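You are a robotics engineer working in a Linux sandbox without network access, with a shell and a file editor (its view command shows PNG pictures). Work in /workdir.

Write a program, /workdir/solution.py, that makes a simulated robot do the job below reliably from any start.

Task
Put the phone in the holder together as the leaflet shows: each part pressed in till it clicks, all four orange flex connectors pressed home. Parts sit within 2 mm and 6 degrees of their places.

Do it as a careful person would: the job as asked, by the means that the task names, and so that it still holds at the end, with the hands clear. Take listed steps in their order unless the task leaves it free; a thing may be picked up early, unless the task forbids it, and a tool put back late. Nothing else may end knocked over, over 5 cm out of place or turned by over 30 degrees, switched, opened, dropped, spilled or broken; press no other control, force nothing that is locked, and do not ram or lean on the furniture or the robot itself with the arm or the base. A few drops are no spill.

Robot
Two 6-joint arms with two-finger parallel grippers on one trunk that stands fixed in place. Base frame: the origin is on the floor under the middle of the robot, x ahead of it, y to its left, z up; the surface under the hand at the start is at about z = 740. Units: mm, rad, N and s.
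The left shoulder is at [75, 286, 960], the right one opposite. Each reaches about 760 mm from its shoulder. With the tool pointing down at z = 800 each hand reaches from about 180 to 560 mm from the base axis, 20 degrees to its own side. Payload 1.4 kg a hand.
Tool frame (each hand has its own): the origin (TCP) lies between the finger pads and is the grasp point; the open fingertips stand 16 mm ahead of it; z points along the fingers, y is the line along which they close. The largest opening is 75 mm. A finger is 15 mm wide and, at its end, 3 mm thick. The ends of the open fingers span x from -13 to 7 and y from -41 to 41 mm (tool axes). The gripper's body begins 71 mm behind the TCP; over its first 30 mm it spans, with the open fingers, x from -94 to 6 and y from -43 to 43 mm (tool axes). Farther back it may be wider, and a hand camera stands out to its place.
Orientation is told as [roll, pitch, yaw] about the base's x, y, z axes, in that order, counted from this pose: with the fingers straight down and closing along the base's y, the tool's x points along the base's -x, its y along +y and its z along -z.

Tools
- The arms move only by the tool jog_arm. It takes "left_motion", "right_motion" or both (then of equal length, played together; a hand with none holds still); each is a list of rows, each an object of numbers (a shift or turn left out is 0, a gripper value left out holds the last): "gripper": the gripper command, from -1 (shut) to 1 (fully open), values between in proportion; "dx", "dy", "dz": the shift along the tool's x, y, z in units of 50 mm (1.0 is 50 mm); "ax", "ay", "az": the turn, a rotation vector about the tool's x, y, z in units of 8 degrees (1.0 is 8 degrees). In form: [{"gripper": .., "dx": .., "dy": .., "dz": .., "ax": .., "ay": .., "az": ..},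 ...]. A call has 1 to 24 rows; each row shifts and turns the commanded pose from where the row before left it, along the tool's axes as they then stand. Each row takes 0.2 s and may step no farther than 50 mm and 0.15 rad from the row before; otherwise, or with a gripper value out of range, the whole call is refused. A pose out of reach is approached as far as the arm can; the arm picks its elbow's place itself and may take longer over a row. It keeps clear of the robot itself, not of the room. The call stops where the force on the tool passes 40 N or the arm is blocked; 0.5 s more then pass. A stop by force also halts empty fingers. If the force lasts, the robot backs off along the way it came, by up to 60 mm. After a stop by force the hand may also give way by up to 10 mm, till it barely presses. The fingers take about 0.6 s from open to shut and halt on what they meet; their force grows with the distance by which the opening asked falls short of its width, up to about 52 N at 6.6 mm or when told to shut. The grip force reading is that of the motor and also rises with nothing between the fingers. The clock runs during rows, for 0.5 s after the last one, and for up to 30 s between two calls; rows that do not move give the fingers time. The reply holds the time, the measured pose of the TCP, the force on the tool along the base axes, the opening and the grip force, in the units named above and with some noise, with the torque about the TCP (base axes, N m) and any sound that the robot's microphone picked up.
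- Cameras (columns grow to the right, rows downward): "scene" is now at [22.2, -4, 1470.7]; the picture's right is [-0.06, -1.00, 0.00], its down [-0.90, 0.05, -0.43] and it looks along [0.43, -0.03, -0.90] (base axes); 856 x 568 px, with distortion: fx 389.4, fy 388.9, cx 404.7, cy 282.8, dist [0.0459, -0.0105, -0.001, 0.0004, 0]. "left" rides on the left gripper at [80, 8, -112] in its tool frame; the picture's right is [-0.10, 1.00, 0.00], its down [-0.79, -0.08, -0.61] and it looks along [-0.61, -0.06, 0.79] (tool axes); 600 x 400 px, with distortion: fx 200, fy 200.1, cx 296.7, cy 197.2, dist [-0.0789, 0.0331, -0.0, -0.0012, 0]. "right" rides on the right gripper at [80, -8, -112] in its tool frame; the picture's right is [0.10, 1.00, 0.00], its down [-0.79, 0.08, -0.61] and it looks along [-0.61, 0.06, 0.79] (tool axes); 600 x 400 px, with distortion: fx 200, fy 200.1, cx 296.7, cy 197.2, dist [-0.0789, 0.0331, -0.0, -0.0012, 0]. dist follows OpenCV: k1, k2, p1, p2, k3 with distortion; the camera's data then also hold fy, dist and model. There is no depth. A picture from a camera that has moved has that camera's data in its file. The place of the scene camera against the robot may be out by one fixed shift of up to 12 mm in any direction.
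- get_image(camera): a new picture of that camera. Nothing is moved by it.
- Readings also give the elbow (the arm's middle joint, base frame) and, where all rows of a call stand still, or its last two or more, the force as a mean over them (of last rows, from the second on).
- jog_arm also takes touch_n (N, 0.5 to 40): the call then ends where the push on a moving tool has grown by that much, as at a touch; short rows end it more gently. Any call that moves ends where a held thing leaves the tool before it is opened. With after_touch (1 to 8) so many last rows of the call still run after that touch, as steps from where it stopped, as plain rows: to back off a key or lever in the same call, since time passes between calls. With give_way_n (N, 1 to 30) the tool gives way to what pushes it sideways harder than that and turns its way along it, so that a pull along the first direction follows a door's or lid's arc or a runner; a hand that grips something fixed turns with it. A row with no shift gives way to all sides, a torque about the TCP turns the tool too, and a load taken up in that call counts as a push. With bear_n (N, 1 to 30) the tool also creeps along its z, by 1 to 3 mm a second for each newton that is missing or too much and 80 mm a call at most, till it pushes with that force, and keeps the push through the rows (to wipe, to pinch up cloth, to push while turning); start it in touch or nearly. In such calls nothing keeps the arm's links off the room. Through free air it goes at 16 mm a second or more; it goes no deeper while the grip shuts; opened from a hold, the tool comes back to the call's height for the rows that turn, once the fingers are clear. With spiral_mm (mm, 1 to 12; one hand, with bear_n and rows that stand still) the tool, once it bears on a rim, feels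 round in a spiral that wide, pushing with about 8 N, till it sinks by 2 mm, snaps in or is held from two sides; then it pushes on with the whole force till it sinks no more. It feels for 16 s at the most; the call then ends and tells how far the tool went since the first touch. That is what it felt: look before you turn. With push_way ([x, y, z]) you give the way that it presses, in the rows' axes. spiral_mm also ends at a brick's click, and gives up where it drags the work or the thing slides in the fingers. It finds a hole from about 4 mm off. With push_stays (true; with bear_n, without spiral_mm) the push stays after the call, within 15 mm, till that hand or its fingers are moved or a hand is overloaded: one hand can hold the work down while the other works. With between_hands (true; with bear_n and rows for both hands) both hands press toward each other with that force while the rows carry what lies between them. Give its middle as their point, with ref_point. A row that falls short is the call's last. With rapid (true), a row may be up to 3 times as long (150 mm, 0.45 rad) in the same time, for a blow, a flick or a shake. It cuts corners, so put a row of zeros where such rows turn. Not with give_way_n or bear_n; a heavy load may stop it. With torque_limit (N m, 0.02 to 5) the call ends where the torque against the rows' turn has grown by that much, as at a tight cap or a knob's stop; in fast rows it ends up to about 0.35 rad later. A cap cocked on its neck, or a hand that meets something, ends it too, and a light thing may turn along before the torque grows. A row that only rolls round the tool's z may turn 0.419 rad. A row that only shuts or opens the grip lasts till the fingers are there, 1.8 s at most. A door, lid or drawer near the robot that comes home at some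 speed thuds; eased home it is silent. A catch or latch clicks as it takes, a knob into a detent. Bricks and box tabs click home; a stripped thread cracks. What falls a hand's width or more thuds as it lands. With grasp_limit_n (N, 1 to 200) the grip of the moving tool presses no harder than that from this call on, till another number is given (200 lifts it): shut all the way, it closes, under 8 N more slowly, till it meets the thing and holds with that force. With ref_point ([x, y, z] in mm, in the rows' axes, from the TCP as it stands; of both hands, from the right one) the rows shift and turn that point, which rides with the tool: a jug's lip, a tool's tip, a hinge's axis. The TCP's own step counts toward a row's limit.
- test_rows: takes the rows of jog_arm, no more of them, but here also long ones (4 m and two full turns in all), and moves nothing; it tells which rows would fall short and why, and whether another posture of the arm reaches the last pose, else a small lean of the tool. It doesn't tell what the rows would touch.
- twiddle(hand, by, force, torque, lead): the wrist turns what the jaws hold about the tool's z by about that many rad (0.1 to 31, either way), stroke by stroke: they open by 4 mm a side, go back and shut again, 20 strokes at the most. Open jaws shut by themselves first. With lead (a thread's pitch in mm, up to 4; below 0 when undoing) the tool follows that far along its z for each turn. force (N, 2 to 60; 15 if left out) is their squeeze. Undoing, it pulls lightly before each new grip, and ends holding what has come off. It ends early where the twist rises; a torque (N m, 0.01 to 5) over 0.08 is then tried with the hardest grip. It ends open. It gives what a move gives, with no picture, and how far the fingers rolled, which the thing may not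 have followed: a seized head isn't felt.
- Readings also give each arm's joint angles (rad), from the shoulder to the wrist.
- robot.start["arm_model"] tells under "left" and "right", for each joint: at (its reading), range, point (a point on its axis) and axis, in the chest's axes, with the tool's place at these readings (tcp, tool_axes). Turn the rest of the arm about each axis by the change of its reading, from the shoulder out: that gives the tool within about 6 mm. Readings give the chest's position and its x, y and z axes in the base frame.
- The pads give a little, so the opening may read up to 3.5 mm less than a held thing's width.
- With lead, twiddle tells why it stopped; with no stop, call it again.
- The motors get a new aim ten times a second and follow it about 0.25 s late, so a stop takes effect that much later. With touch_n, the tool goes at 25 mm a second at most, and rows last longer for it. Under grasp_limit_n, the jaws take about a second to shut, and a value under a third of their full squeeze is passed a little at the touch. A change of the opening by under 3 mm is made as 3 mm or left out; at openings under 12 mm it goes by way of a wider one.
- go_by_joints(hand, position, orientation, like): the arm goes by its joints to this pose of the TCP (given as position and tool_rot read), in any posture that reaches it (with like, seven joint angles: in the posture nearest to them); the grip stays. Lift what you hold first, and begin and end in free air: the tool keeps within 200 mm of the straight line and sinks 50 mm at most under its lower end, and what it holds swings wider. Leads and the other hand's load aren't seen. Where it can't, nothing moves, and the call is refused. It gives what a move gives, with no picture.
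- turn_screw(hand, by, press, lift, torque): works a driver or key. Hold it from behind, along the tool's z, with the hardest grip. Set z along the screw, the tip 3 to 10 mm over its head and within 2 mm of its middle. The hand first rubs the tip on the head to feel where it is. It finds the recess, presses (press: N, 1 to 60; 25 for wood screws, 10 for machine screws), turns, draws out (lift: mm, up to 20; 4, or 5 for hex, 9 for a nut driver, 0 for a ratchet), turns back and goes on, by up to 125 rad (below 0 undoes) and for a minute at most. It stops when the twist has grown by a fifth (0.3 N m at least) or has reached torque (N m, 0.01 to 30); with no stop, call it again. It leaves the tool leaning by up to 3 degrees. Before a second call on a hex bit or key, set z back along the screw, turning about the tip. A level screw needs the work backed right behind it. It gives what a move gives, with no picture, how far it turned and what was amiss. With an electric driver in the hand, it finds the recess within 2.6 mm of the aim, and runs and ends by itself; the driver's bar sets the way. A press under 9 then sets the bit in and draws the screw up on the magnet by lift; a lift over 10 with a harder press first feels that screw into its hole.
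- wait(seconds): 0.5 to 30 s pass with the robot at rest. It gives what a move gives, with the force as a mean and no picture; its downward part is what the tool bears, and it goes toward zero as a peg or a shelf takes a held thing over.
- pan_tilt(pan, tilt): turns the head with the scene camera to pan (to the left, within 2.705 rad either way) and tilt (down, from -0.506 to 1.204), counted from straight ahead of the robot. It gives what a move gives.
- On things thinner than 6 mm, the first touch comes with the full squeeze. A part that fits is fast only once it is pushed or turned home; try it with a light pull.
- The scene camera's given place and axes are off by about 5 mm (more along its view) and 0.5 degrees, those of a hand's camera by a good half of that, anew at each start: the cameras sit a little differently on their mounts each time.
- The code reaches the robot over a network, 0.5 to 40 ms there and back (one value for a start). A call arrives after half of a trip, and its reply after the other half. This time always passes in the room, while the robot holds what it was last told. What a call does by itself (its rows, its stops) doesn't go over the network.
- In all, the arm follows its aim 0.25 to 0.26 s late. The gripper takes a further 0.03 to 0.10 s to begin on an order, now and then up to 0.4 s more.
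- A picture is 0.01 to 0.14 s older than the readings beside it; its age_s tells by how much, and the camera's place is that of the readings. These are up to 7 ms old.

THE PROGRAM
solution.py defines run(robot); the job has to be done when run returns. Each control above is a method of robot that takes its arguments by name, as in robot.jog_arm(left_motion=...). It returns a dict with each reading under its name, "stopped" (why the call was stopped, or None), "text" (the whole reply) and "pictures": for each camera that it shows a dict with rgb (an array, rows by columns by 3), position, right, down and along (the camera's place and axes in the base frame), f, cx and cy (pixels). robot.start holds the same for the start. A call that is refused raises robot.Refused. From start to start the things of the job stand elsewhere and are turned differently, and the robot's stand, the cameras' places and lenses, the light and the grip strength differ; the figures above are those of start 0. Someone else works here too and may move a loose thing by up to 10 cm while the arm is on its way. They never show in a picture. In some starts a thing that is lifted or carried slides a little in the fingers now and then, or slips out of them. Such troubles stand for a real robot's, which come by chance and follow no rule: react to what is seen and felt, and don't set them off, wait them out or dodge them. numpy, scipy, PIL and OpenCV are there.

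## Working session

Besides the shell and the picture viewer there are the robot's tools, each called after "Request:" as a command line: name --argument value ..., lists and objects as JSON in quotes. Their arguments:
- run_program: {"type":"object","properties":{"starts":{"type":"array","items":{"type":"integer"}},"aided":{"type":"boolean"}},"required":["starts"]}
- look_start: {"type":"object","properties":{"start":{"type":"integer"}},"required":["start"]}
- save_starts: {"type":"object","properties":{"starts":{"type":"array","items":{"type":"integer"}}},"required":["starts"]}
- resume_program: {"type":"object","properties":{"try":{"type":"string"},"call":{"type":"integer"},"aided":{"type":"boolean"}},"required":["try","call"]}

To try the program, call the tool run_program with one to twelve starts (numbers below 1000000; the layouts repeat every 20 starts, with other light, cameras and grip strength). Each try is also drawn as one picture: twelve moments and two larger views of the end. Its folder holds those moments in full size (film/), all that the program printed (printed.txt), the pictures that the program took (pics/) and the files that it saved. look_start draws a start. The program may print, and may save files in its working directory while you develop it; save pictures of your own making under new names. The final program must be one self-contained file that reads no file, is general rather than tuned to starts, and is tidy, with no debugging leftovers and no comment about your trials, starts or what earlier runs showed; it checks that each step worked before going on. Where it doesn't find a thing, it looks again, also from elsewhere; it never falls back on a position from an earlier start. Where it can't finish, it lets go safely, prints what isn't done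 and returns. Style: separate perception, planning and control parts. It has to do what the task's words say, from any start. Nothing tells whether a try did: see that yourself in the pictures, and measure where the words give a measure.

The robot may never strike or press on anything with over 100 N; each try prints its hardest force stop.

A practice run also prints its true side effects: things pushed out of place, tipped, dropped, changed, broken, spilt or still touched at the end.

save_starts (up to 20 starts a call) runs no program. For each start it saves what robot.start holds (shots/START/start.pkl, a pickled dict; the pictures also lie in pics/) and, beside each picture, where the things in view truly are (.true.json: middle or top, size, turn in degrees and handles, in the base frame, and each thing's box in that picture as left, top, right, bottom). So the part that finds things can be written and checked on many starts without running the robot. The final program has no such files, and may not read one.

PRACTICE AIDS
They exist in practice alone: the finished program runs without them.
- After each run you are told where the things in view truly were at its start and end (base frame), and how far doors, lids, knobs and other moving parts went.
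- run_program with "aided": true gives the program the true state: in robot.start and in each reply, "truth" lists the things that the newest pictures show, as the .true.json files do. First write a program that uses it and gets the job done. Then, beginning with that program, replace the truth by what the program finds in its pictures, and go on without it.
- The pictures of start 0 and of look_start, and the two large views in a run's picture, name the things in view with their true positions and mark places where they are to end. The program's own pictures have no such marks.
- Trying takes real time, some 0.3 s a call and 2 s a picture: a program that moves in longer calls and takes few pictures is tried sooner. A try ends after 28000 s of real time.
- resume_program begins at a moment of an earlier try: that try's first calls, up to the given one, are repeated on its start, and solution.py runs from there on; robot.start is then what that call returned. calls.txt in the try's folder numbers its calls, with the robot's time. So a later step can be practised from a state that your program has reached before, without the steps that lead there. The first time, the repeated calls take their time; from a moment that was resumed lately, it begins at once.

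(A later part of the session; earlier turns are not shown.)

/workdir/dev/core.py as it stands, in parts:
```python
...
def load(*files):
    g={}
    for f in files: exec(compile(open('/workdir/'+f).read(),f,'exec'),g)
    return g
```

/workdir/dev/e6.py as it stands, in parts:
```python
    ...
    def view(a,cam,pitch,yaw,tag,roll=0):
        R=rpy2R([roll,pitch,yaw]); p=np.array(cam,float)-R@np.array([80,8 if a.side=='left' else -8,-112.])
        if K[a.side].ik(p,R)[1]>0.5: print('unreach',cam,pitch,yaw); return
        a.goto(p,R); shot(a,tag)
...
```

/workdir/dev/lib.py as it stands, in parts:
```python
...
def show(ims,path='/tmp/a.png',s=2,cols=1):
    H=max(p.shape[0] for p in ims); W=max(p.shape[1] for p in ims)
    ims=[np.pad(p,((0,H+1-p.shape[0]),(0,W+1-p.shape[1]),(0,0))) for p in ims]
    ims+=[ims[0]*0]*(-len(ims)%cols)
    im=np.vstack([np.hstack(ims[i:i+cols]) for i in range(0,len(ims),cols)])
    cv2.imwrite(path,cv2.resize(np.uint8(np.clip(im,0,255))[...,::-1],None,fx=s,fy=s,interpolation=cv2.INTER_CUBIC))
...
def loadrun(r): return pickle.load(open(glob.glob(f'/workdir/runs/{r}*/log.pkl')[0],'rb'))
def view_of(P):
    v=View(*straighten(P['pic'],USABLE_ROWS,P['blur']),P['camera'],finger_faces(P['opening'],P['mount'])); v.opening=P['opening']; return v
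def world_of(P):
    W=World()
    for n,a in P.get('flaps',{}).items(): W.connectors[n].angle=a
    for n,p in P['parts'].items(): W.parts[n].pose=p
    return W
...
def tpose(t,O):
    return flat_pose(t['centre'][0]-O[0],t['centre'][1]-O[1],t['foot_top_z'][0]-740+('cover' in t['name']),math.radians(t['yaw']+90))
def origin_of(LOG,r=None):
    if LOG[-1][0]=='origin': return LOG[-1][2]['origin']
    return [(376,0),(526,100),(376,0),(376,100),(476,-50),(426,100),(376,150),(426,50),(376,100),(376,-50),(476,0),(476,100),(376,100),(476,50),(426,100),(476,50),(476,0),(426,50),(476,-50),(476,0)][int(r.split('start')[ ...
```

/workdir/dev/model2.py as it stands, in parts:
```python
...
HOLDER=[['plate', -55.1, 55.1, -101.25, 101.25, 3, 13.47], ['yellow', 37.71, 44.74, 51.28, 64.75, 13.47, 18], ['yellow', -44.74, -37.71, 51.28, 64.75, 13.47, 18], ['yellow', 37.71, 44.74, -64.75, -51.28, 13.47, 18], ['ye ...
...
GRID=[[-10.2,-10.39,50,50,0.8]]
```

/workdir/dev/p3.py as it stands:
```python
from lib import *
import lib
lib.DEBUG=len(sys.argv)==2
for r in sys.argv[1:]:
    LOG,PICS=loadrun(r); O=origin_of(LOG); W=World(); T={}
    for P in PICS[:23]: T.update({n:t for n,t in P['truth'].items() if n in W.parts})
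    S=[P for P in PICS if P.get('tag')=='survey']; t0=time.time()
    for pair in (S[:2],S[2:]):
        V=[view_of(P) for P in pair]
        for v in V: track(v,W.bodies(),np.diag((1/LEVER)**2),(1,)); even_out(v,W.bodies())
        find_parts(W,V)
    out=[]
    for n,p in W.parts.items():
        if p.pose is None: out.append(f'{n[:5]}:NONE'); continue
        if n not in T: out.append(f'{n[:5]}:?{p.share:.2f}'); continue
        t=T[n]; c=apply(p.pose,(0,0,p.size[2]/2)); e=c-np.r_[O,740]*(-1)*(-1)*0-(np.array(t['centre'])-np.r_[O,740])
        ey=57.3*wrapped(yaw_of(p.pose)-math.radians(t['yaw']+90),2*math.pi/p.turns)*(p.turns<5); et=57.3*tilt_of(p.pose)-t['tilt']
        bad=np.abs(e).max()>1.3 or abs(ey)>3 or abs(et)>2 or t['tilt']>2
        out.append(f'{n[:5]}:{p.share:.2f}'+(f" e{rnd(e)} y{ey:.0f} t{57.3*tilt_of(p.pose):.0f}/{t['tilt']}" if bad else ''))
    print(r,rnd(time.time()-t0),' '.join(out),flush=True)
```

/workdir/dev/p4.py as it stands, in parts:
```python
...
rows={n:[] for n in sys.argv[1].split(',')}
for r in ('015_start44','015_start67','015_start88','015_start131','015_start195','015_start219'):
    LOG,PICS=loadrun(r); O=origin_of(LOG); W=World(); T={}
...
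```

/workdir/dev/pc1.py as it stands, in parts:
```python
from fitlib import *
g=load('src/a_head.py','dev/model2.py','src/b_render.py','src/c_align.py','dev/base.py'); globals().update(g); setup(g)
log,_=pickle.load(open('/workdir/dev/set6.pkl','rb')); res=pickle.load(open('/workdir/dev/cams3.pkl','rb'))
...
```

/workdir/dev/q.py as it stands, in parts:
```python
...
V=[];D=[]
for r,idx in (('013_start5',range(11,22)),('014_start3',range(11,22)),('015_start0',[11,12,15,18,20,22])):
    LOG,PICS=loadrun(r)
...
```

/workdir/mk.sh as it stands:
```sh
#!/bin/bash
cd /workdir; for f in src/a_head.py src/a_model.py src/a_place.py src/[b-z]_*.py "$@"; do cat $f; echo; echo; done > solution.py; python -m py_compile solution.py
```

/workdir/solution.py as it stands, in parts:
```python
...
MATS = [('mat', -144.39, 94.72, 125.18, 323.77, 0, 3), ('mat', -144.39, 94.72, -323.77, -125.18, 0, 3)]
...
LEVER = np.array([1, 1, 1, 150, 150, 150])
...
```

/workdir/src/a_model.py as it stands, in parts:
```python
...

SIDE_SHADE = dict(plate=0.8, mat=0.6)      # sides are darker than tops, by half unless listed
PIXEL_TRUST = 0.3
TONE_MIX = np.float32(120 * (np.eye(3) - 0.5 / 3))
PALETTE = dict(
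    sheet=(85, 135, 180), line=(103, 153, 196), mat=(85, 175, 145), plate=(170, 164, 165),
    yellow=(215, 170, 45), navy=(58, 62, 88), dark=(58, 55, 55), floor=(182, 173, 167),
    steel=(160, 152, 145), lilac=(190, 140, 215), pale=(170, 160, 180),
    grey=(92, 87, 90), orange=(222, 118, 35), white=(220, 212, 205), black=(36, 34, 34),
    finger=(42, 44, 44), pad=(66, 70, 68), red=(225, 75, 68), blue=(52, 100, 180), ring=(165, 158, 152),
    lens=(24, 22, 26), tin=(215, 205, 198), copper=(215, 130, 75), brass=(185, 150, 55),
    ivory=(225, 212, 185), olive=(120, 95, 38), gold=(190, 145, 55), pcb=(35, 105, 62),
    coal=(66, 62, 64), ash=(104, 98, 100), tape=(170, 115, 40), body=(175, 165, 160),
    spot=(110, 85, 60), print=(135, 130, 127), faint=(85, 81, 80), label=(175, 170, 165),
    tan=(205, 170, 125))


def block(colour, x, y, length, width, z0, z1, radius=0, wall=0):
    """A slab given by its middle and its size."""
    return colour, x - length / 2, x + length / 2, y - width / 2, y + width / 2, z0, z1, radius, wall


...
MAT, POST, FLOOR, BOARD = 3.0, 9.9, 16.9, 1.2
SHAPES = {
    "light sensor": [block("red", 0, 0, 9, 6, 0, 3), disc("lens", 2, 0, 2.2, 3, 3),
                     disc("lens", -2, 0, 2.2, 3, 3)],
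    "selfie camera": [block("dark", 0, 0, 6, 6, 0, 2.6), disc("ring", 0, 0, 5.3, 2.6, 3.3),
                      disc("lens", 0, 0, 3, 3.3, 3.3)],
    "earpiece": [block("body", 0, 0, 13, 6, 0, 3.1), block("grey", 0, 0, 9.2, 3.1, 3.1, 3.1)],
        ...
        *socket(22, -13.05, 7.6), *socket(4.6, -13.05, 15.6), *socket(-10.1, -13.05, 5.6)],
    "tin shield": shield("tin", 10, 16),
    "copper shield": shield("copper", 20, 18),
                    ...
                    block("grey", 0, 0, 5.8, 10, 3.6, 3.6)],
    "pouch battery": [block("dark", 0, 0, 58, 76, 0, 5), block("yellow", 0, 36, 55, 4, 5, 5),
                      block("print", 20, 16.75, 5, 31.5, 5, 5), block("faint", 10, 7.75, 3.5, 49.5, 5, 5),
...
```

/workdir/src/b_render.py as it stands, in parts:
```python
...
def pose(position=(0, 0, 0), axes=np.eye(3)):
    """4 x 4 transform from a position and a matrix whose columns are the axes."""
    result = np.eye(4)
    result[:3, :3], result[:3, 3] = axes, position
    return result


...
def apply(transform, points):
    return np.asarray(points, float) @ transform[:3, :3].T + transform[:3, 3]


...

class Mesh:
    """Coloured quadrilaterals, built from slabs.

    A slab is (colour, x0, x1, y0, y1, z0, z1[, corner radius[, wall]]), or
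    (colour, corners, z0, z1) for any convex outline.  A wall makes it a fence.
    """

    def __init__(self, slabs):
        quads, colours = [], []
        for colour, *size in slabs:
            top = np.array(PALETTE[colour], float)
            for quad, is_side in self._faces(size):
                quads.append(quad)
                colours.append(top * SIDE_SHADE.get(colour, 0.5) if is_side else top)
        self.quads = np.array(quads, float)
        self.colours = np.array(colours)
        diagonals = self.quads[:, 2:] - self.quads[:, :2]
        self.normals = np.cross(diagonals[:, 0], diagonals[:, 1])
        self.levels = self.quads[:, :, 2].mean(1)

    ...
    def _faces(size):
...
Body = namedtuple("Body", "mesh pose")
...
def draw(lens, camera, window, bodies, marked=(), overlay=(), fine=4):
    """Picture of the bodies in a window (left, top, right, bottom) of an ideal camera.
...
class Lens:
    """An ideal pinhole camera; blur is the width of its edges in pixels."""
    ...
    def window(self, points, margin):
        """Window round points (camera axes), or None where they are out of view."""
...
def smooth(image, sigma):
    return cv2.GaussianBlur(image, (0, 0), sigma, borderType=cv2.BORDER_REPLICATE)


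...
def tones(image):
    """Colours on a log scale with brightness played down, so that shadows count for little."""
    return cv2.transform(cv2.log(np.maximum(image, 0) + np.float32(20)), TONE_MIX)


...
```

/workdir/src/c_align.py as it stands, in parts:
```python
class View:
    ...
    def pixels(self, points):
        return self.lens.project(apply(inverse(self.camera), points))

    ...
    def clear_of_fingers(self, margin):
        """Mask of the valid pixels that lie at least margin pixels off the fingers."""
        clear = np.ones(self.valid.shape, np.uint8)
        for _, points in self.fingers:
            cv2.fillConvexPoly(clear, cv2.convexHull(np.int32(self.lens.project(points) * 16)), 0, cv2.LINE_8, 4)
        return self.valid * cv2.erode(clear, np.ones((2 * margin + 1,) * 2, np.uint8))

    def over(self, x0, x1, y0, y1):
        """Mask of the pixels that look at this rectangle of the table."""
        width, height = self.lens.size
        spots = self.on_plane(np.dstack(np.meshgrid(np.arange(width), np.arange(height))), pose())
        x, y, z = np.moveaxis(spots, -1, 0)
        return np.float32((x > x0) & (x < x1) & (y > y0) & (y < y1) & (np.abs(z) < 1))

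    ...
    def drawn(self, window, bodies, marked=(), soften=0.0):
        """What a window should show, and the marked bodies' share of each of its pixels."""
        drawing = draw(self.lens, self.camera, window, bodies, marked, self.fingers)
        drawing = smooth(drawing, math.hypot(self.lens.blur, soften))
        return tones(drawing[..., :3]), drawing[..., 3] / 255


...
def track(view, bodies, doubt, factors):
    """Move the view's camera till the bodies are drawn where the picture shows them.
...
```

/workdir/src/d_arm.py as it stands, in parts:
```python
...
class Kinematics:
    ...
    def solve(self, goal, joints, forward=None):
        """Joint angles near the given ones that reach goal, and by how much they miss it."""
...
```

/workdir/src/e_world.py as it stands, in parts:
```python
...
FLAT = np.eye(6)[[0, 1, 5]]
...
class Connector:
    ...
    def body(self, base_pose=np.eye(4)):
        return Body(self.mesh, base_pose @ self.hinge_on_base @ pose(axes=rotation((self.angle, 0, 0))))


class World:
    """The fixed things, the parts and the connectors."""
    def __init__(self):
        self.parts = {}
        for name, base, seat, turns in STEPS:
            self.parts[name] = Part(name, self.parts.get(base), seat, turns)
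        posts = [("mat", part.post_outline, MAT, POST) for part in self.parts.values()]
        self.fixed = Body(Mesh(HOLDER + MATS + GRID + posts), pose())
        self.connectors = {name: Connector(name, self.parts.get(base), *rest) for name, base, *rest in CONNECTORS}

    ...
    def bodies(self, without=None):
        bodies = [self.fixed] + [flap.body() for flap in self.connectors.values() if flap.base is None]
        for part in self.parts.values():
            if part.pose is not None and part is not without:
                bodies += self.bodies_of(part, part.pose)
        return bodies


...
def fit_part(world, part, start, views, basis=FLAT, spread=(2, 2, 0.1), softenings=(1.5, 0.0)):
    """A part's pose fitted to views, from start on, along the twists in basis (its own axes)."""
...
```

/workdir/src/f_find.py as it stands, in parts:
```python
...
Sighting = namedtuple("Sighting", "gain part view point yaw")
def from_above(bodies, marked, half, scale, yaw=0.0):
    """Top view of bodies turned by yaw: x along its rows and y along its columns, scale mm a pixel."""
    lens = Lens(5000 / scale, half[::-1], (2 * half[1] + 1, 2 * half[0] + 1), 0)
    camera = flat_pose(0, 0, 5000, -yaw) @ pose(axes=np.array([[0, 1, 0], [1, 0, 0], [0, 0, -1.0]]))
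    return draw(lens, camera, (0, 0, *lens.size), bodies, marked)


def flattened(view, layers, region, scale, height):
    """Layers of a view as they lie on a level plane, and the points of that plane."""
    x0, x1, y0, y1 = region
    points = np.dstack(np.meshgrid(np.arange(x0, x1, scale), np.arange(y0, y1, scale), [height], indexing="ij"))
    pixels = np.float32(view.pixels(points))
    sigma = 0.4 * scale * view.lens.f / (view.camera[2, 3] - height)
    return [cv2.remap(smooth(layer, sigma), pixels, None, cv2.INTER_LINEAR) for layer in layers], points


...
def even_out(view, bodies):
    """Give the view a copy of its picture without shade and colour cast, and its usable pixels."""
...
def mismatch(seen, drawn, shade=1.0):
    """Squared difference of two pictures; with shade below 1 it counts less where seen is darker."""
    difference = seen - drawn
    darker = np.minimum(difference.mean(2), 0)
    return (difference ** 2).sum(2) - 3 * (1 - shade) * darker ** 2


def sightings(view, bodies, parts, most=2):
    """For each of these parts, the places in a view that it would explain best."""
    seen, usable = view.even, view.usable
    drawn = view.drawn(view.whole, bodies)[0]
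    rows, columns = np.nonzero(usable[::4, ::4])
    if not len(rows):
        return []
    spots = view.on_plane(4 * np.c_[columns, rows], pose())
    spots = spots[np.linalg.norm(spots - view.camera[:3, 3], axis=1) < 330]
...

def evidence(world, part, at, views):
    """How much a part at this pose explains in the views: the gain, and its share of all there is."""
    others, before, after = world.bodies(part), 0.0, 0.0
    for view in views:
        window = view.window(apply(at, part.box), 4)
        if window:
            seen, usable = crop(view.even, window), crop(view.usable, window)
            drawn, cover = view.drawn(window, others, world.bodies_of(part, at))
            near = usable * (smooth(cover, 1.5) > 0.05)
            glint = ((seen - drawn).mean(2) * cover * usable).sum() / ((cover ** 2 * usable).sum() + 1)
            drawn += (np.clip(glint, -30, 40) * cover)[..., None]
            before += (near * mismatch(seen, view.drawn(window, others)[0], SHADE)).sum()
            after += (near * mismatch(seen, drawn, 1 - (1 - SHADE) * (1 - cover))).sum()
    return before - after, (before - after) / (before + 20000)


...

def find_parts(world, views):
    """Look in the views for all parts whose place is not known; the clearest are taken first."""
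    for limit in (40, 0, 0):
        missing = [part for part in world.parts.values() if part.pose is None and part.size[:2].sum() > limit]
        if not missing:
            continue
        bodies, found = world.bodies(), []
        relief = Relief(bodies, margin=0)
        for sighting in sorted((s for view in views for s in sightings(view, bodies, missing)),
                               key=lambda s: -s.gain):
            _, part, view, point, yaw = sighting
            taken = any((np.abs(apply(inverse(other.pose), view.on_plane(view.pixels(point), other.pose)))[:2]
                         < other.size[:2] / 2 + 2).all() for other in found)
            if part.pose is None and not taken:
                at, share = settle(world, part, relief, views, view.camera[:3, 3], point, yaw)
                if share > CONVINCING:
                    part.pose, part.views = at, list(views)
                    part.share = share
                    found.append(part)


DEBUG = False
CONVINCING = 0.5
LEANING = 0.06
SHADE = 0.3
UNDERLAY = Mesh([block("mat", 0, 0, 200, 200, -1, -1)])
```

View /tmp/a.png

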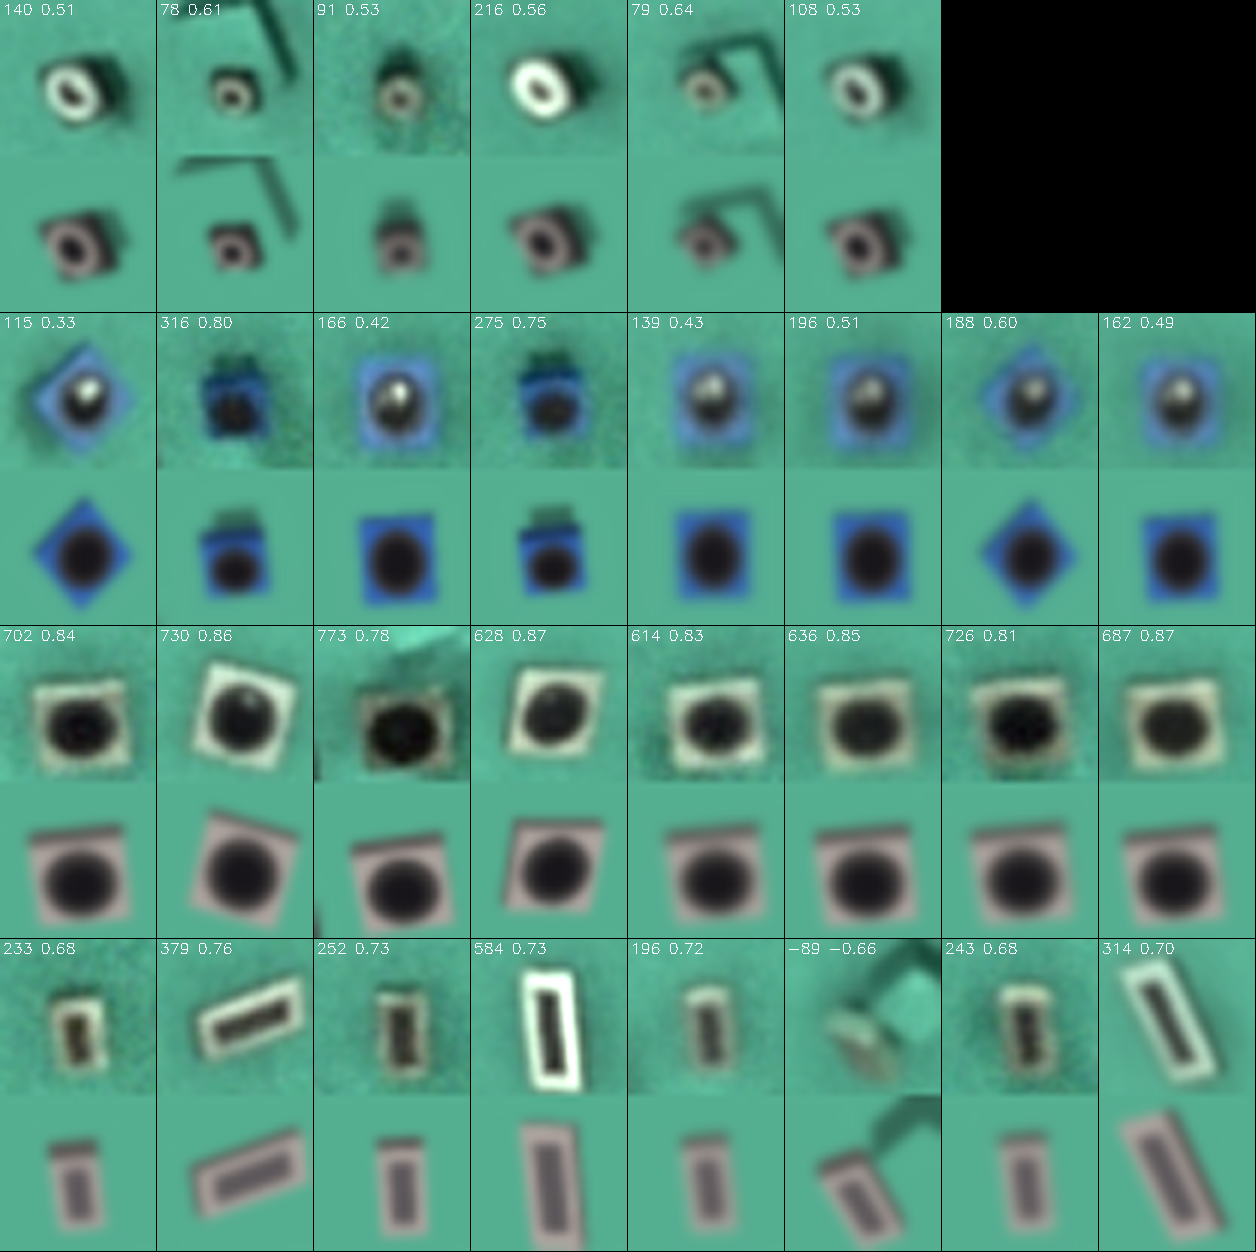

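```bash
cd /workdir/dev && cat > pal.py <<'E'
from lib import *
import lib
W0=World(); keys=[]
def idmesh(owner,slabs):
    M=Mesh(slabs); cols=[]
    for colour,*size in slabs:
        for q,side in Mesh._faces(size):
            k=(owner,colour,side)
            if k not in keys: keys.append(k)
            cols.append((keys.index(k)+1,1,0))
    M.colours=np.array(cols,float); return M
keys.append(('fix','sheet',False))
posts=[("mat", p.post_outline, MAT, POST) for p in W0.parts.values()]
FX=idmesh('fix',HOLDER+MATS+GRID+[('mat2',)+p[1:] for p in posts]) if PALETTE.setdefault('mat2',PALETTE['mat']) else 0
PM={n:idmesh(n,SHAPES[n]) for n in W0.parts}
cur=np.array([np.array(PALETTE[c])*(SIDE_SHADE.get(c,0.5) if s else 1) for o,c,s in keys])
data=[]
for r in ('015_start44','015_start67','015_start88','015_start131','015_start195','015_start219','013_start5','014_start3','015_start0'):
    LOG,PICS=loadrun(r); O=origin_of(LOG,r); T={}
    full=r[:3]!='015' or r=='015_start0'
    for P in PICS[:23]: T.update({n:t for n,t in P['truth'].items() if n in W0.parts})
    for i,P in enumerate(PICS):
        if i<10 or (full and (i%2 or i>60 or P['camera'][1,3]**2>100**2 or P['opening']<25)) or (not full and P.get('tag')!='survey' and i%2 and P.get('tag','')[:4] not in('wide','earp','vibr','earp')): continue
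        v=view_of(P); W=world_of(P)
        if not full:
            for n,p in W.parts.items(): p.pose=tpose(T[n],O) if n in T else None
        track(v,W.bodies(),np.diag((1/LEVER)**2),(1,)); B=[Body(FX,pose())]; X=[]
        for n,p in W.parts.items():
            if p.pose is None or not v.window(apply(p.pose,p.box),2): continue
            if (full and abs(p.pose[1,3])>100) or (not full and T[n]['tilt']>2): X.append(Body(Mesh([block('mat',0,0,*(p.size[:2]+8),0,10)]),p.pose)); continue
            if not full and np.linalg.norm(p.pose[:3,3]-v.camera[:3,3])<260: p.pose=fit_part(W,p,p.pose,[v],FLAT,(.7,.7,.03),(0,))
            B.append(Body(PM[n],p.pose))
        X+=[f.body(W.parts['pouch battery'].pose) if f.base else f.body() for f in W.connectors.values() if not f.base or f.base.pose is not None]
        us=v.clear_of_fingers(3)*v.over(-190,115,-350,350)*cv2.erode(np.uint8(draw(v.lens,v.camera,v.whole,[],X)[...,3]<1),np.ones((5,5),np.uint8))
        L=Lens(v.lens.f*3,(v.lens.centre+.5)*3-.5,(1800,672),0); ids=draw(L,v.camera,(0,0,1800,672),B,fine=1); ids=np.where(ids[...,1]==1,ids[...,0]-1,0).astype(np.uint8)
        data.append((np.uint8(v.image.clip(0,255)),us>0,ids,v.lens.blur))
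    del LOG,PICS
print(len(data),flush=True)
pickle.dump((keys,cur,data),open('/tmp/pal.pkl','wb'))
E
time python pal.py; cat > pal2.py <<'E'
from lib import *
keys,cur,data=pickle.load(open('/tmp/pal.pkl','rb')); G=float(sys.argv[1]); BL=float(sys.argv[2]); c0=cur.copy(); n=len(keys)
for it in range(3):
    H=np.eye(n)*1e-3*(c0.mean(1)**(-2*G)); g=(H@(c0**G)); cost=0; cnt=0
    for im,us,ids,blur in data:
        im=np.float32(im)+1; pres=np.unique(ids)
        cov=np.array([smooth(cv2.resize(np.float32(ids==k),(600,224),interpolation=cv2.INTER_AREA),blur*BL) for k in pres])
        d=np.float32(np.tensordot(cov,cur[pres]**G,(0,0))**(1/G))
        ratio=np.log(im/d); lum=ratio.mean(2); hue=ratio-lum[...,None]; cast=np.median(hue[us],0)
        w=np.float32(us*np.exp(-((hue-cast)**2).sum(2)/0.03)*(d.mean(2)>90)*np.isin(ids[1::3,1::3],[k for k in pres if keys[k][0]=='fix']))
        w=cv2.erode(w,np.ones((3,3),np.uint8))
        light=sum(s*smooth(lum*w,sp) for sp,s in((6,1),(25,.1)))/(sum(s*smooth(w,sp) for sp,s in((6,1),(25,.1)))+1e-9)
        e=im/np.exp(light[...,None]+cast); edge=us&((cov.max(0)<0.995)|(np.array([keys[k][0]!='fix' for k in range(n)])[ids[1::3,1::3]])|(np.random.rand(224,600)<0.1))
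        r2=(np.log((e+20)/(d+20))**2).sum(2); wt=(1/(1+r2/0.1)/(d.mean(2)+20)**(2*G))[edge]; A=cov[:,edge]
        H[np.ix_(pres,pres)]+=(A*wt)@A.T; g[pres]+=(A*wt)@(e[edge]**G); cost+=np.log(1+r2[edge]/0.1).sum(); cnt+=edge.sum()
    cur=np.maximum(np.linalg.solve(H,g),5**G)**(1/G); print(G,BL,it,round(cost/cnt,4),flush=True)
pickle.dump((keys,cur,np.diag(H)*(cur.mean(1)+20)**(2*G)),open(f'/tmp/pal_{G}.pkl','wb'))
E
(python pal2.py 1 1 & python pal2.py 2.2 1; wait)
```

```text
97
2.2 1.0 0 0.35
1.0 1.0 0 0.3498
2.2 1.0 1 0.251
1.0 1.0 1 0.2449
2.2 1.0 2 0.2459
1.0 1.0 2 0.2362
real	0m32.817s
user	0m33.088s
sys	0m0.628s
```

```bash
cd /workdir/dev && python - <<'E'
from lib import *
keys,cur,w=pickle.load(open('/tmp/pal_1.0.pkl','rb'))
D={k:(c,x) for k,c,x in zip(keys,cur,w)}
own=None
for (o,c,s),(col,x) in D.items():
    if s or x<8: continue
    if o!=own: print('\n'+o[:8],end=': '); own=o
    sd=D.get((o,c,True)); 
    print(f"{c}{tuple(np.int32(col).tolist())}".replace(' ','')+(f"/{sd[0].mean()/col.mean():.2f}" if sd and sd[1]>8 else ''),end=' ')
E
```

```text
fix: sheet(85,135,169) plate(159,170,166)/0.62 yellow(248,210,64)/0.41 navy(72,86,103)/0.51 dark(52,55,55) floor(183,187,177) pale(162,169,178) grey(75,78,77) lilac(179,147,215) orange(197,116,36) white(218,217,202) steel(153,158,147)/0.53 black(33,35,34)/2.30 mat(83,162,144)/0.54 line(103,155,187) mat2(94,180,160)/0.36 
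light se: red(199,85,75)/0.32 lens(82,12,8) 
selfie c: dark(49,58,53)/0.31 ring(209,219,206)/0.25 lens(45,48,45) 
earpiece: body(206,214,199)/0.32 grey(70,74,71) 
logic bo: pcb(59,101,73)/0.28 ivory(229,227,147) lens(16,29,36) steel(176,179,156)/0.45 gold(205,177,85) dark(56,62,57)/1.35 
tin shie: tin(232,241,227)/0.22 spot(134,144,129) 
copper s: copper(224,146,90)/0.31 spot(128,105,79) 
wide-ang: blue(89,129,197)/0.34 dark(72,85,100)/0.96 lens(44,48,50) 
main cam: body(223,232,217)/0.29 dark(75,79,74)/1.41 lens(34,35,37) 
port boa: blue(67,101,158)/0.42 ivory(217,217,183) lens(90,91,73) steel(159,157,156)/0.46 dark(63,68,73)/1.13 gold(156,140,101) body(213,221,208)/0.39 
brass sh: brass(196,174,78)/0.32 spot(142,131,61) 
vibratio: ring(192,199,187)/0.49 grey(72,75,73) 
earphone: ivory(253,253,214)/0.41 olive(204,193,125) 
loudspea: dark(63,74,70)/0.53 ring(197,202,189) grey(77,80,77) 
pouch ba: dark(62,67,67)/0.70 yellow(204,165,70) print(150,158,152) faint(82,87,86) label(211,221,214) 
speaker : coal(78,83,82) ash(108,116,114) tape(156,134,77) 
camera c: coal(84,90,89)/0.06 ash(117,125,123) tape(158,132,72) 
```

```bash
cd /workdir && python - <<'E'
p='src/a_model.py'; s=open(p).read()
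old=s[s.index("SIDE_SHADE ="):s.index("def block(")]
new='''PALETTE = dict(
    sheet=(85, 130, 172), line=(103, 149, 191), mat=(83, 156, 147), post=(92, 171, 161), plate=(162, 163, 168),
    yellow=(230, 185, 65), navy=(68, 79, 102), dark=(57, 57, 59), floor=(183, 180, 180), pale=(162, 162, 182),
    grey=(73, 73, 76), lilac=(179, 141, 219), orange=(205, 115, 40), tan=(205, 170, 130), white=(218, 208, 206),
    steel=(162, 158, 154), metal=(205, 204, 202), black=(33, 34, 35), lens=(36, 36, 40), red=(199, 78, 72),
    blue=(72, 106, 178), pcb=(57, 97, 74), ivory=(240, 232, 200), olive=(175, 155, 100), gold=(205, 170, 87),
    tin=(228, 227, 227), copper=(224, 140, 92), brass=(196, 167, 80), spot=(130, 118, 98), print=(150, 152, 155),
    faint=(82, 84, 88), label=(205, 206, 210), coal=(78, 80, 83), ash=(112, 115, 120), tape=(160, 128, 72),
    finger=(42, 44, 44), pad=(66, 70, 68))
SIDE_SHADE = dict(plate=0.7, mat=0.55, dark=0.6, steel=0.5, navy=0.5, finger=1, pad=1)     # else 0.36


'''
s=s.replace(old,new).replace('"ring"','"metal"').replace('"body"','"metal"').replace(", finger=1, pad=1","")
open(p,'w').write(s)
p='src/b_render.py'; s=open(p).read()
s=s.replace("SIDE_SHADE.get(colour, 0.5)","SIDE_SHADE.get(colour, 0.36)")
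s=s.replace('''class Mesh:''','''PIXEL_TRUST = 0.3       # neighbouring pixels do not tell independent things
TONE_MIX = np.float32(120 * (np.eye(3) - 0.5 / 3))


class Mesh:''')
open(p,'w').write(s)
p='src/e_world.py'; s=open(p).read()
s=s.replace('posts = [("mat", part','posts = [("post", part')
open(p,'w').write(s)
p='src/f_find.py'; s=open(p).read()
s=s.replace('''def find_parts(world, views):
    """Look in the views for all parts whose place is not known; the clearest are taken first."""
    for limit in (40, 0, 0):
        missing = [part for part in world.parts.values() if part.pose is None and part.size[:2].sum() > limit]''','''def find_parts(world, parts, views):
    """Look for these parts in the views; the large and the clear ones are taken first."""
    for limit in (40, 0, 0):
        missing = [part for part in parts if part.pose is None and part.size[:2].sum() > limit]''')
s=s.replace("(before + 20000)","(before + 10000)").replace("CONVINCING = 0.5","CONVINCING = 0.45")
open(p,'w').write(s)
p='dev/p3.py'; s=open(p).read()
s=s.replace("for pair in (S[:2],S[2:]):","for pair,sd in ((S[:2],1),(S[2:],-1)):").replace("find_parts(W,V)","find_parts(W,[p for p in W.parts.values() if p.post[1,3]*sd>0],V)")
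open(p,'w').write(s)
E
cd dev; (python p3.py 015_start44 015_start67 015_start88 > /tmp/o1 2>&1 &  python p3.py 015_start131 015_start195 015_start219 >/tmp/o2 2>&1; wait; cat /tmp/o1 /tmp/o2)
```

```text
015_start44 11 light:0.90 selfi:0.71 earpi:0.87 logic:0.90 tin s:0.96 coppe:0.98 e[0.2, -0.1, 0.2] y-0 t29/30 wide-:0.57 main :0.87 port :0.80 e[0.2, -0.1, 0.3] y-1 t30/31 brass:0.97 vibra:0.90 earph:0.95 louds:0.86 pouch:0.82 speak:0.94 camer:0.86
015_start67 7.5 light:0.92 selfi:NONE earpi:0.86 logic:0.88 tin s:0.97 coppe:0.98 wide-:0.61 e[-0.1, 0, -0.1] y3 t0/0 main :0.93 port :0.65 e[0.4, -0.4, -0.1] y-0 t25/25 brass:0.82 vibra:0.87 earph:0.93 louds:0.83 pouch:0.78 speak:0.93 camer:0.92
015_start88 10.2 light:0.95 selfi:NONE earpi:NONE logic:0.90 tin s:0.97 coppe:0.98 wide-:0.64 main :0.87 port :0.82 brass:0.97 vibra:0.90 earph:0.95 louds:0.66 e[-0.2, -0.2, -0.4] y-1 t42/40 pouch:0.87 speak:0.95 camer:0.93
015_start131 8.9 light:0.95 selfi:0.77 earpi:0.77 e[1.6, 0.8, -3.5] y5 t0/38 logic:0.88 tin s:0.99 coppe:0.91 wide-:0.67 main :0.89 port :0.83 brass:0.97 vibra:0.90 earph:0.96 louds:0.86 pouch:0.85 speak:0.96 camer:0.90
015_start195 9.6 light:0.94 selfi:NONE earpi:0.89 logic:0.91 tin s:0.93 coppe:0.97 wide-:0.65 e[0, 0.2, -0.1] y-3 t0/0 main :0.88 port :0.79 brass:0.97 vibra:0.88 earph:0.96 louds:0.86 pouch:0.82 speak:0.93 e[-0.2, 0.5, 0.2] y0 t6/6 camer:0.89
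015_start219 8.9 light:0.95 selfi:0.50 e[40.3, 80.8, -7.3] y-12 t0/0 earpi:0.86 logic:0.88 tin s:0.63 e[62.1, -221.3, 21.8] y28 t40/0 coppe:0.85 e[-0.6, 1.1, 2] y-1 t22/23 wide-:0.69 main :0.87 port :0.81 brass:0.95 vibra:0.92 earph:0.96 louds:0.90 pouch:0.88 speak:0.95 camer:0.89
```

```bash
cd /workdir/dev && cat > p5.py <<'E'
from lib import *
W=World(); ims=[]
def untone(t): return np.exp(t@np.linalg.inv(TONE_MIX).T)-20
for r in sys.argv[1:]:
    LOG,PICS=loadrun(r); O=origin_of(LOG)
    for i,P in enumerate(PICS[:12]):
      if P.get('tag')!='survey': continue
      v=view_of(P); even_out(v,W.bodies())
      a=np.uint8(np.clip(untone(v.even),0,255)*(0.6+0.4*v.usable[...,None]))
      for n in ('selfie camera','earpiece','tin shield'):
          if n in P['truth']: cv2.circle(a,tuple(np.int32(v.pixels(tpose(P['truth'][n],O)[:3,3])).tolist()),14,(255,0,0),1)
      for q in sightings(v,W.bodies(),[W.parts['selfie camera']],3):
          cv2.putText(a,f'{q.gain/1000:.0f}',tuple(np.int32(v.pixels(q.point)).tolist()),0,0.35,(255,255,0))
      ims+=[a]
show(ims,s=1.3,cols=2)
E
python p5.py 015_start67 015_start88 015_start195 015_start219
```

```text
(no output)
```

View /tmp/a.png

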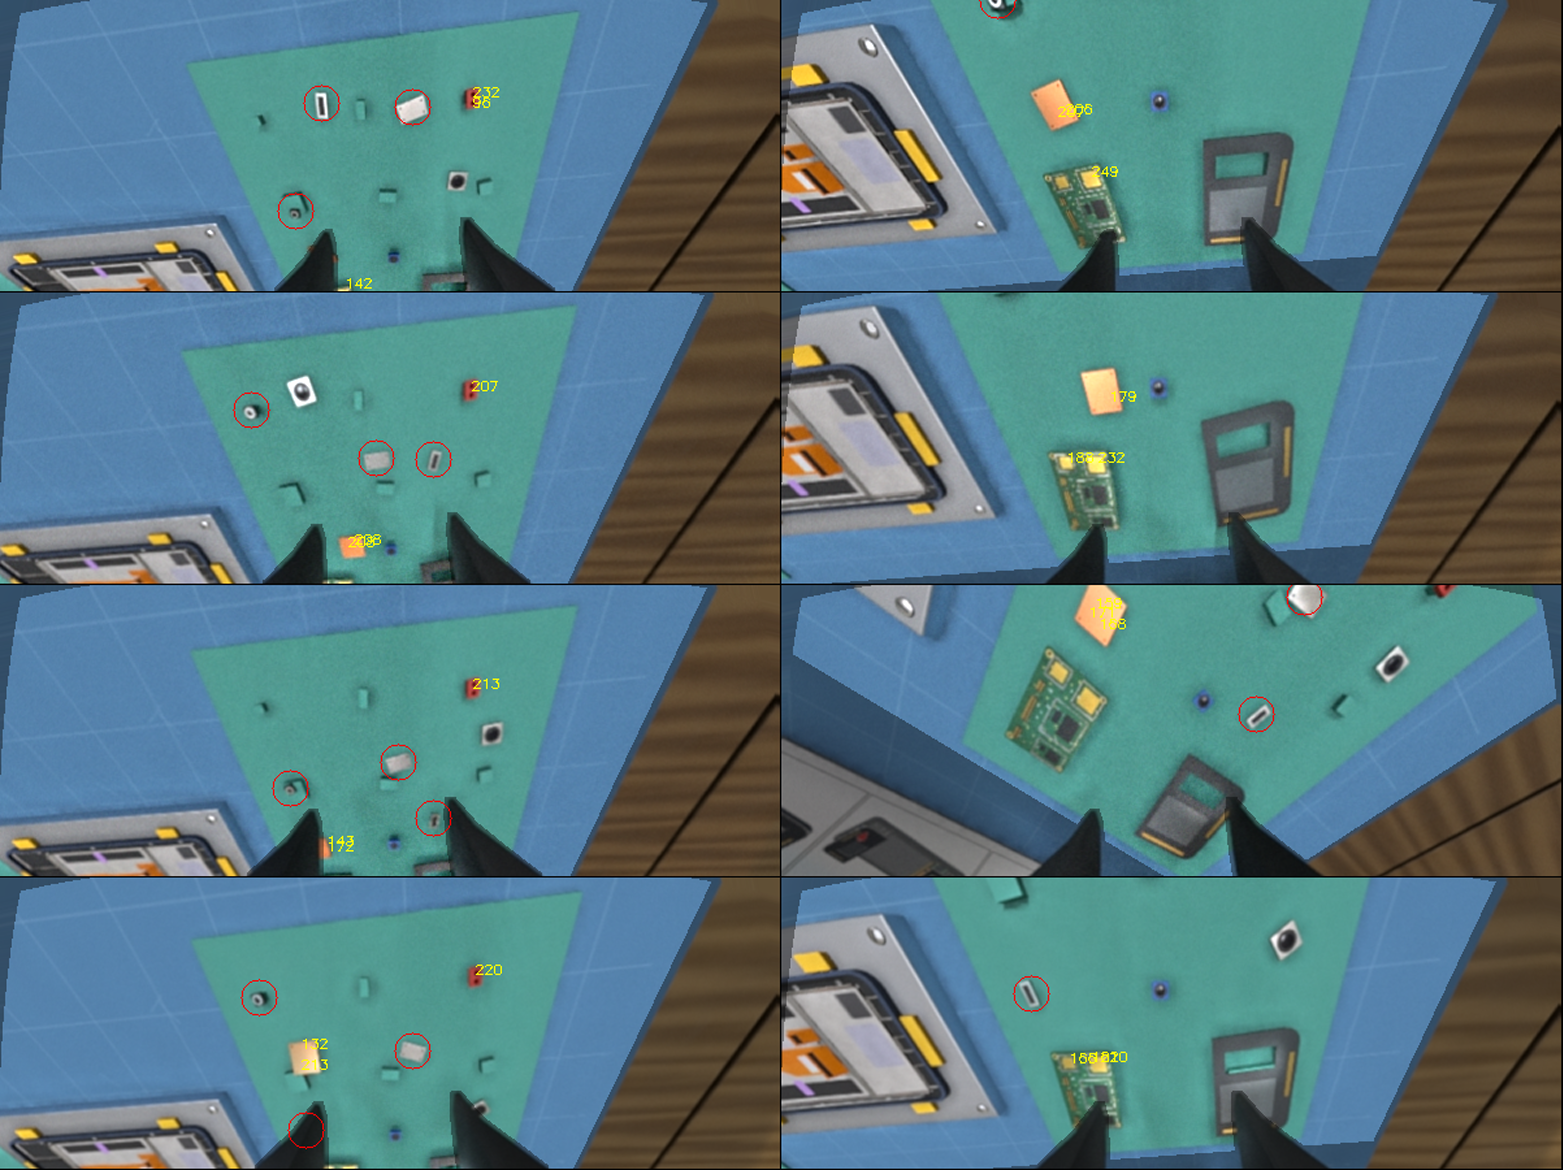

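```bash
cd /workdir && python - <<'E'
p='src/f_find.py'; s=open(p).read()
old=s[s.index("def sightings("):s.index("def evidence(")]
new='''def top_views(part, scale, blur):
    """A part seen from above in all its turns: for each, the turn, its tones and its cover."""
    radius, period = np.linalg.norm(part.size[:2]) / 2, 2 * math.pi / part.turns
    half = math.ceil(radius / scale) + 1
    for yaw in np.linspace(0, period, math.ceil(period / min(0.4, 2 * scale / radius)), endpoint=False):
        top = smooth(from_above([UNDERLAY], [Body(part.mesh, pose())], (half, half), scale, yaw), blur)
        yield yaw, tones(top[..., :3]), top[..., 3] / 255


def sightings(view, bodies, parts, region, most=3):
    """For each of these parts, the places of a region that it would explain best in a view."""
    strange = mismatch(view.even, view.drawn(view.whole, bodies)[0], SHADE)
    found = []
    for part in parts:
        scale = max(0.9, np.linalg.norm(part.size[:2]) / 26)
        (image, change, weight), points = flattened(view, [view.even, strange, view.usable], region, scale, 9.0)
        weight *= (np.linalg.norm(points - view.camera[:3, 3], axis=2) < 330) * scale ** 2
        yaws, tops, covers = zip(*top_views(part, scale, 0.4 + 0.9 * view.lens.blur / scale))
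        plain, half = tops[0][0, 0], len(tops[0]) // 2
        change = np.minimum(change, 1.3 * mismatch(tops[0], plain).max())
        layers = np.dstack([2 * (image - plain), change - mismatch(image, plain), -np.ones_like(weight)])
        shape = [fft.next_fast_len(count + 2 * half, True) for count in weight.shape]
        spectra, gains = fft.rfft2(np.moveaxis(layers, 2, 0) * weight, shape), []
        for top, cover in zip(tops, covers):
            kernels = np.moveaxis(np.dstack([top - plain, np.ones_like(cover), mismatch(top, plain)]), 2, 0) * cover
            gain = fft.irfft2((spectra * fft.rfft2(kernels[:, ::-1, ::-1], shape)).sum(0), shape)
            gains.append(gain[half:half + weight.shape[0], half:half + weight.shape[1]])
        best, turns = np.max(gains, 0), np.argmax(gains, 0)
        for _ in range(most):
            _, gain, _, (column, row) = cv2.minMaxLoc(best)
            if gain > 1000:
                found.append(Sighting(gain, part, view, points[row, column], yaws[turns[row, column]]))
            cv2.circle(best, (column, row), half, 0, -1)
    return found


'''
s=s.replace(old,new).replace('UNDERLAY = Mesh([block("mat", 0, 0, 200, 200, -1, -1)])','UNDERLAY = Body(Mesh([block("mat", 0, 0, 200, 200, -1, -1)]), pose())')
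s=s.replace("def find_parts(world, parts, views):","def find_parts(world, parts, views, region):").replace("sightings(view, bodies, missing))","sightings(view, bodies, missing, region))")
s=s.replace("    pixels = np.float32(view.pixels(points))\n","    pixels = np.float32(view.pixels(points).clip(-9, 9999))\n")
open(p,'w').write(s)
p='dev/p3.py'; s=open(p).read()
s=s.replace("*sd>0],V)","*sd>0],V,(-165,115,*sorted((110*sd,345*sd))))")
open(p,'w').write(s)
E
cd dev; (python p3.py 015_start44 015_start67 015_start88 > /tmp/o1 2>&1 &  python p3.py 015_start195 015_start219 >/tmp/o2 2>&1; wait; cat /tmp/o1 /tmp/o2); python p3.py 015_start131 | grep -v "^     *\(logic\|camer\|pouch\|speak\)"
```

```text
015_start44 8.5 light:0.90 selfi:0.71 earpi:0.87 logic:0.90 tin s:0.96 coppe:0.98 e[0.1, 0, 0.4] y-0 t29/30 wide-:0.57 main :0.87 port :0.80 e[0.2, 0, 0.3] y-1 t31/31 brass:0.97 vibra:0.90 earph:0.95 louds:0.86 pouch:0.82 speak:0.94 camer:0.87
015_start67 5.7 light:0.92 selfi:0.71 earpi:0.86 logic:0.88 tin s:0.97 coppe:0.98 wide-:0.61 e[-0.1, 0, -0.1] y3 t0/0 main :0.93 port :0.65 e[0.4, -0.4, -0.2] y-0 t25/25 brass:0.82 vibra:0.87 earph:0.93 louds:0.83 pouch:0.78 speak:0.94 camer:0.92
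015_start88 7.6 light:0.95 selfi:0.74 earpi:0.92 logic:0.90 tin s:0.97 coppe:0.98 wide-:0.64 main :0.87 port :0.82 brass:0.97 vibra:0.90 earph:0.94 louds:0.66 e[-0.2, -0.2, -0.4] y-1 t42/40 pouch:0.87 speak:0.95 camer:0.93
015_start195 7 light:0.93 selfi:0.79 e[-0.1, -0.4, -0.5] y-5 t0/0 earpi:0.89 logic:0.91 tin s:0.93 coppe:0.97 wide-:0.65 main :0.88 port :0.79 brass:0.97 vibra:0.88 earph:0.96 louds:0.86 pouch:0.82 speak:0.93 e[-0.1, 0.5, 0.1] y0 t6/6 camer:0.89
015_start219 7.2 light:0.95 selfi:0.75 earpi:0.86 logic:0.88 tin s:0.97 coppe:0.85 e[-0.6, 1.1, 2.1] y-1 t22/23 wide-:0.69 main :0.87 port :0.81 brass:0.95 e[0.1, -0.4, 0.9] y1 t2/0 vibra:0.92 earph:0.96 louds:0.90 pouch:0.88 speak:0.95 camer:0.89
       copper [-61. 161.  10.] 0 [-59.9 160.3   9.9] 0 11775 0.9
       copper [-58. 158.   3.] 0 [-56.9 157.7   3. ] 0 3146 0.32
       tin sh [-38. 197.   3.] 0 [-38.3 197.6   3. ] 0 6884 0.99
       light  [-115.  275.   10.] 0 [-114.9  275.     9.9] 0 2212 0.95
       light  [-114.  276.    3.] 0 [-114.1  276.6    3. ] 0 952 0.53
       main c [-15. 289.   3.] 0 [-15.9 288.5   3. ] 0 1435 0.89
       wide-a [-12. 225.  10.] 0 [-12.  225.1   9.9] 0 331 0.66
       wide-a [-11. 225.   3.] 0 [-11.3 224.7   3. ] 0 96 0.23
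       earpie [ 55. 185.  12.] 0 [ 55.  185.8  12.3] 0 94 0.29
       earpie [ 36. 187.  12.] 0 [ 36.1 187.6  12.3] 0 71 0.16
       earpie [ 44. 186.  12.] 0 [ 44.6 188.5  12.3] 0 -71 -0.18
       selfie [ 39. 185.  12.] 10 [ 39.1 188.5  11. ] 16 53 0.22
       selfie [ 38. 186.  12.] 0 [ 37.5 187.9  12.3] 0 51 0.19
       selfie [-60. 282.   3.] 0 [-59.2 281.9   3. ] 0 99 0.44
       earpie [-59. 280.   7.] 33 [-58.5 281.5   6.3] 38 183 0.74
       earpie [-57. 281.   3.] 0 [-57.4 280.8   3. ] 0 185 0.77
       selfie [ 50. 186.  12.] 24 [ 49.7 185.9  11.9] 24 42 0.17
       selfie [ 51. 186.  12.] 0 [ 50.6 187.5  12.3] 0 24 0.1
       selfie [ 56. 184.  12.] 0 [ 57.2 185.5  12.3] 0 38 0.18
       selfie [ 39. 185.  12.] 10 [ 39.1 188.5  11. ] 16 53 0.22
       selfie [ 38. 186.  12.] 0 [ 37.5 187.9  12.3] 0 51 0.19
       selfie [ 50. 186.  12.] 24 [ 49.7 185.9  11.9] 24 42 0.17
       selfie [ 51. 186.  12.] 0 [ 50.6 187.5  12.3] 0 24 0.1
       selfie [ 56. 184.  12.] 0 [ 57.2 185.5  12.3] 0 38 0.18
       selfie [-115.  154.   10.] 0 [-114.9  154.9    9.9] 0 260 0.78
       selfie [-114.  151.    3.] 0 [-113.9  151.6    3. ] 0 154 0.52
       port b [-111. -156.   10.] 0 [-110.6 -156.     9.9] 0 2654 0.83
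       port b [-109. -153.    3.] 0 [-109.7 -152.5    3. ] 0 1150 0.63
       brass  [ -46. -274.    3.] 0 [ -45.8 -274.1    3. ] 0 4243 0.97
       loudsp [ -44. -179.    6.] 25 [ -43.6 -178.5    3.3] 5 4971 0.86
       loudsp [ -43. -178.    3.] 0 [ -43.3 -178.3    3. ] 0 5047 0.86
       earpho [ -48. -223.    3.] 0 [ -48.  -223.6    3. ] 0 2024 0.96
       vibrat [-112. -287.   10.] 0 [-111.9 -287.     9.9] 0 728 0.9
       vibrat [-111. -289.    3.] 0 [-110.8 -289.6    3. ] 0 236 0.46
015_start131 10 light:0.95 selfi:0.78 earpi:0.77 e[1.6, 0.8, -3.5] y5 t0/38 logic:0.88 tin s:0.99 coppe:0.90 wide-:0.66 main :0.89 port :0.83 brass:0.97 vibra:0.90 earph:0.96 louds:0.86 pouch:0.85 speak:0.96 camer:0.89
```

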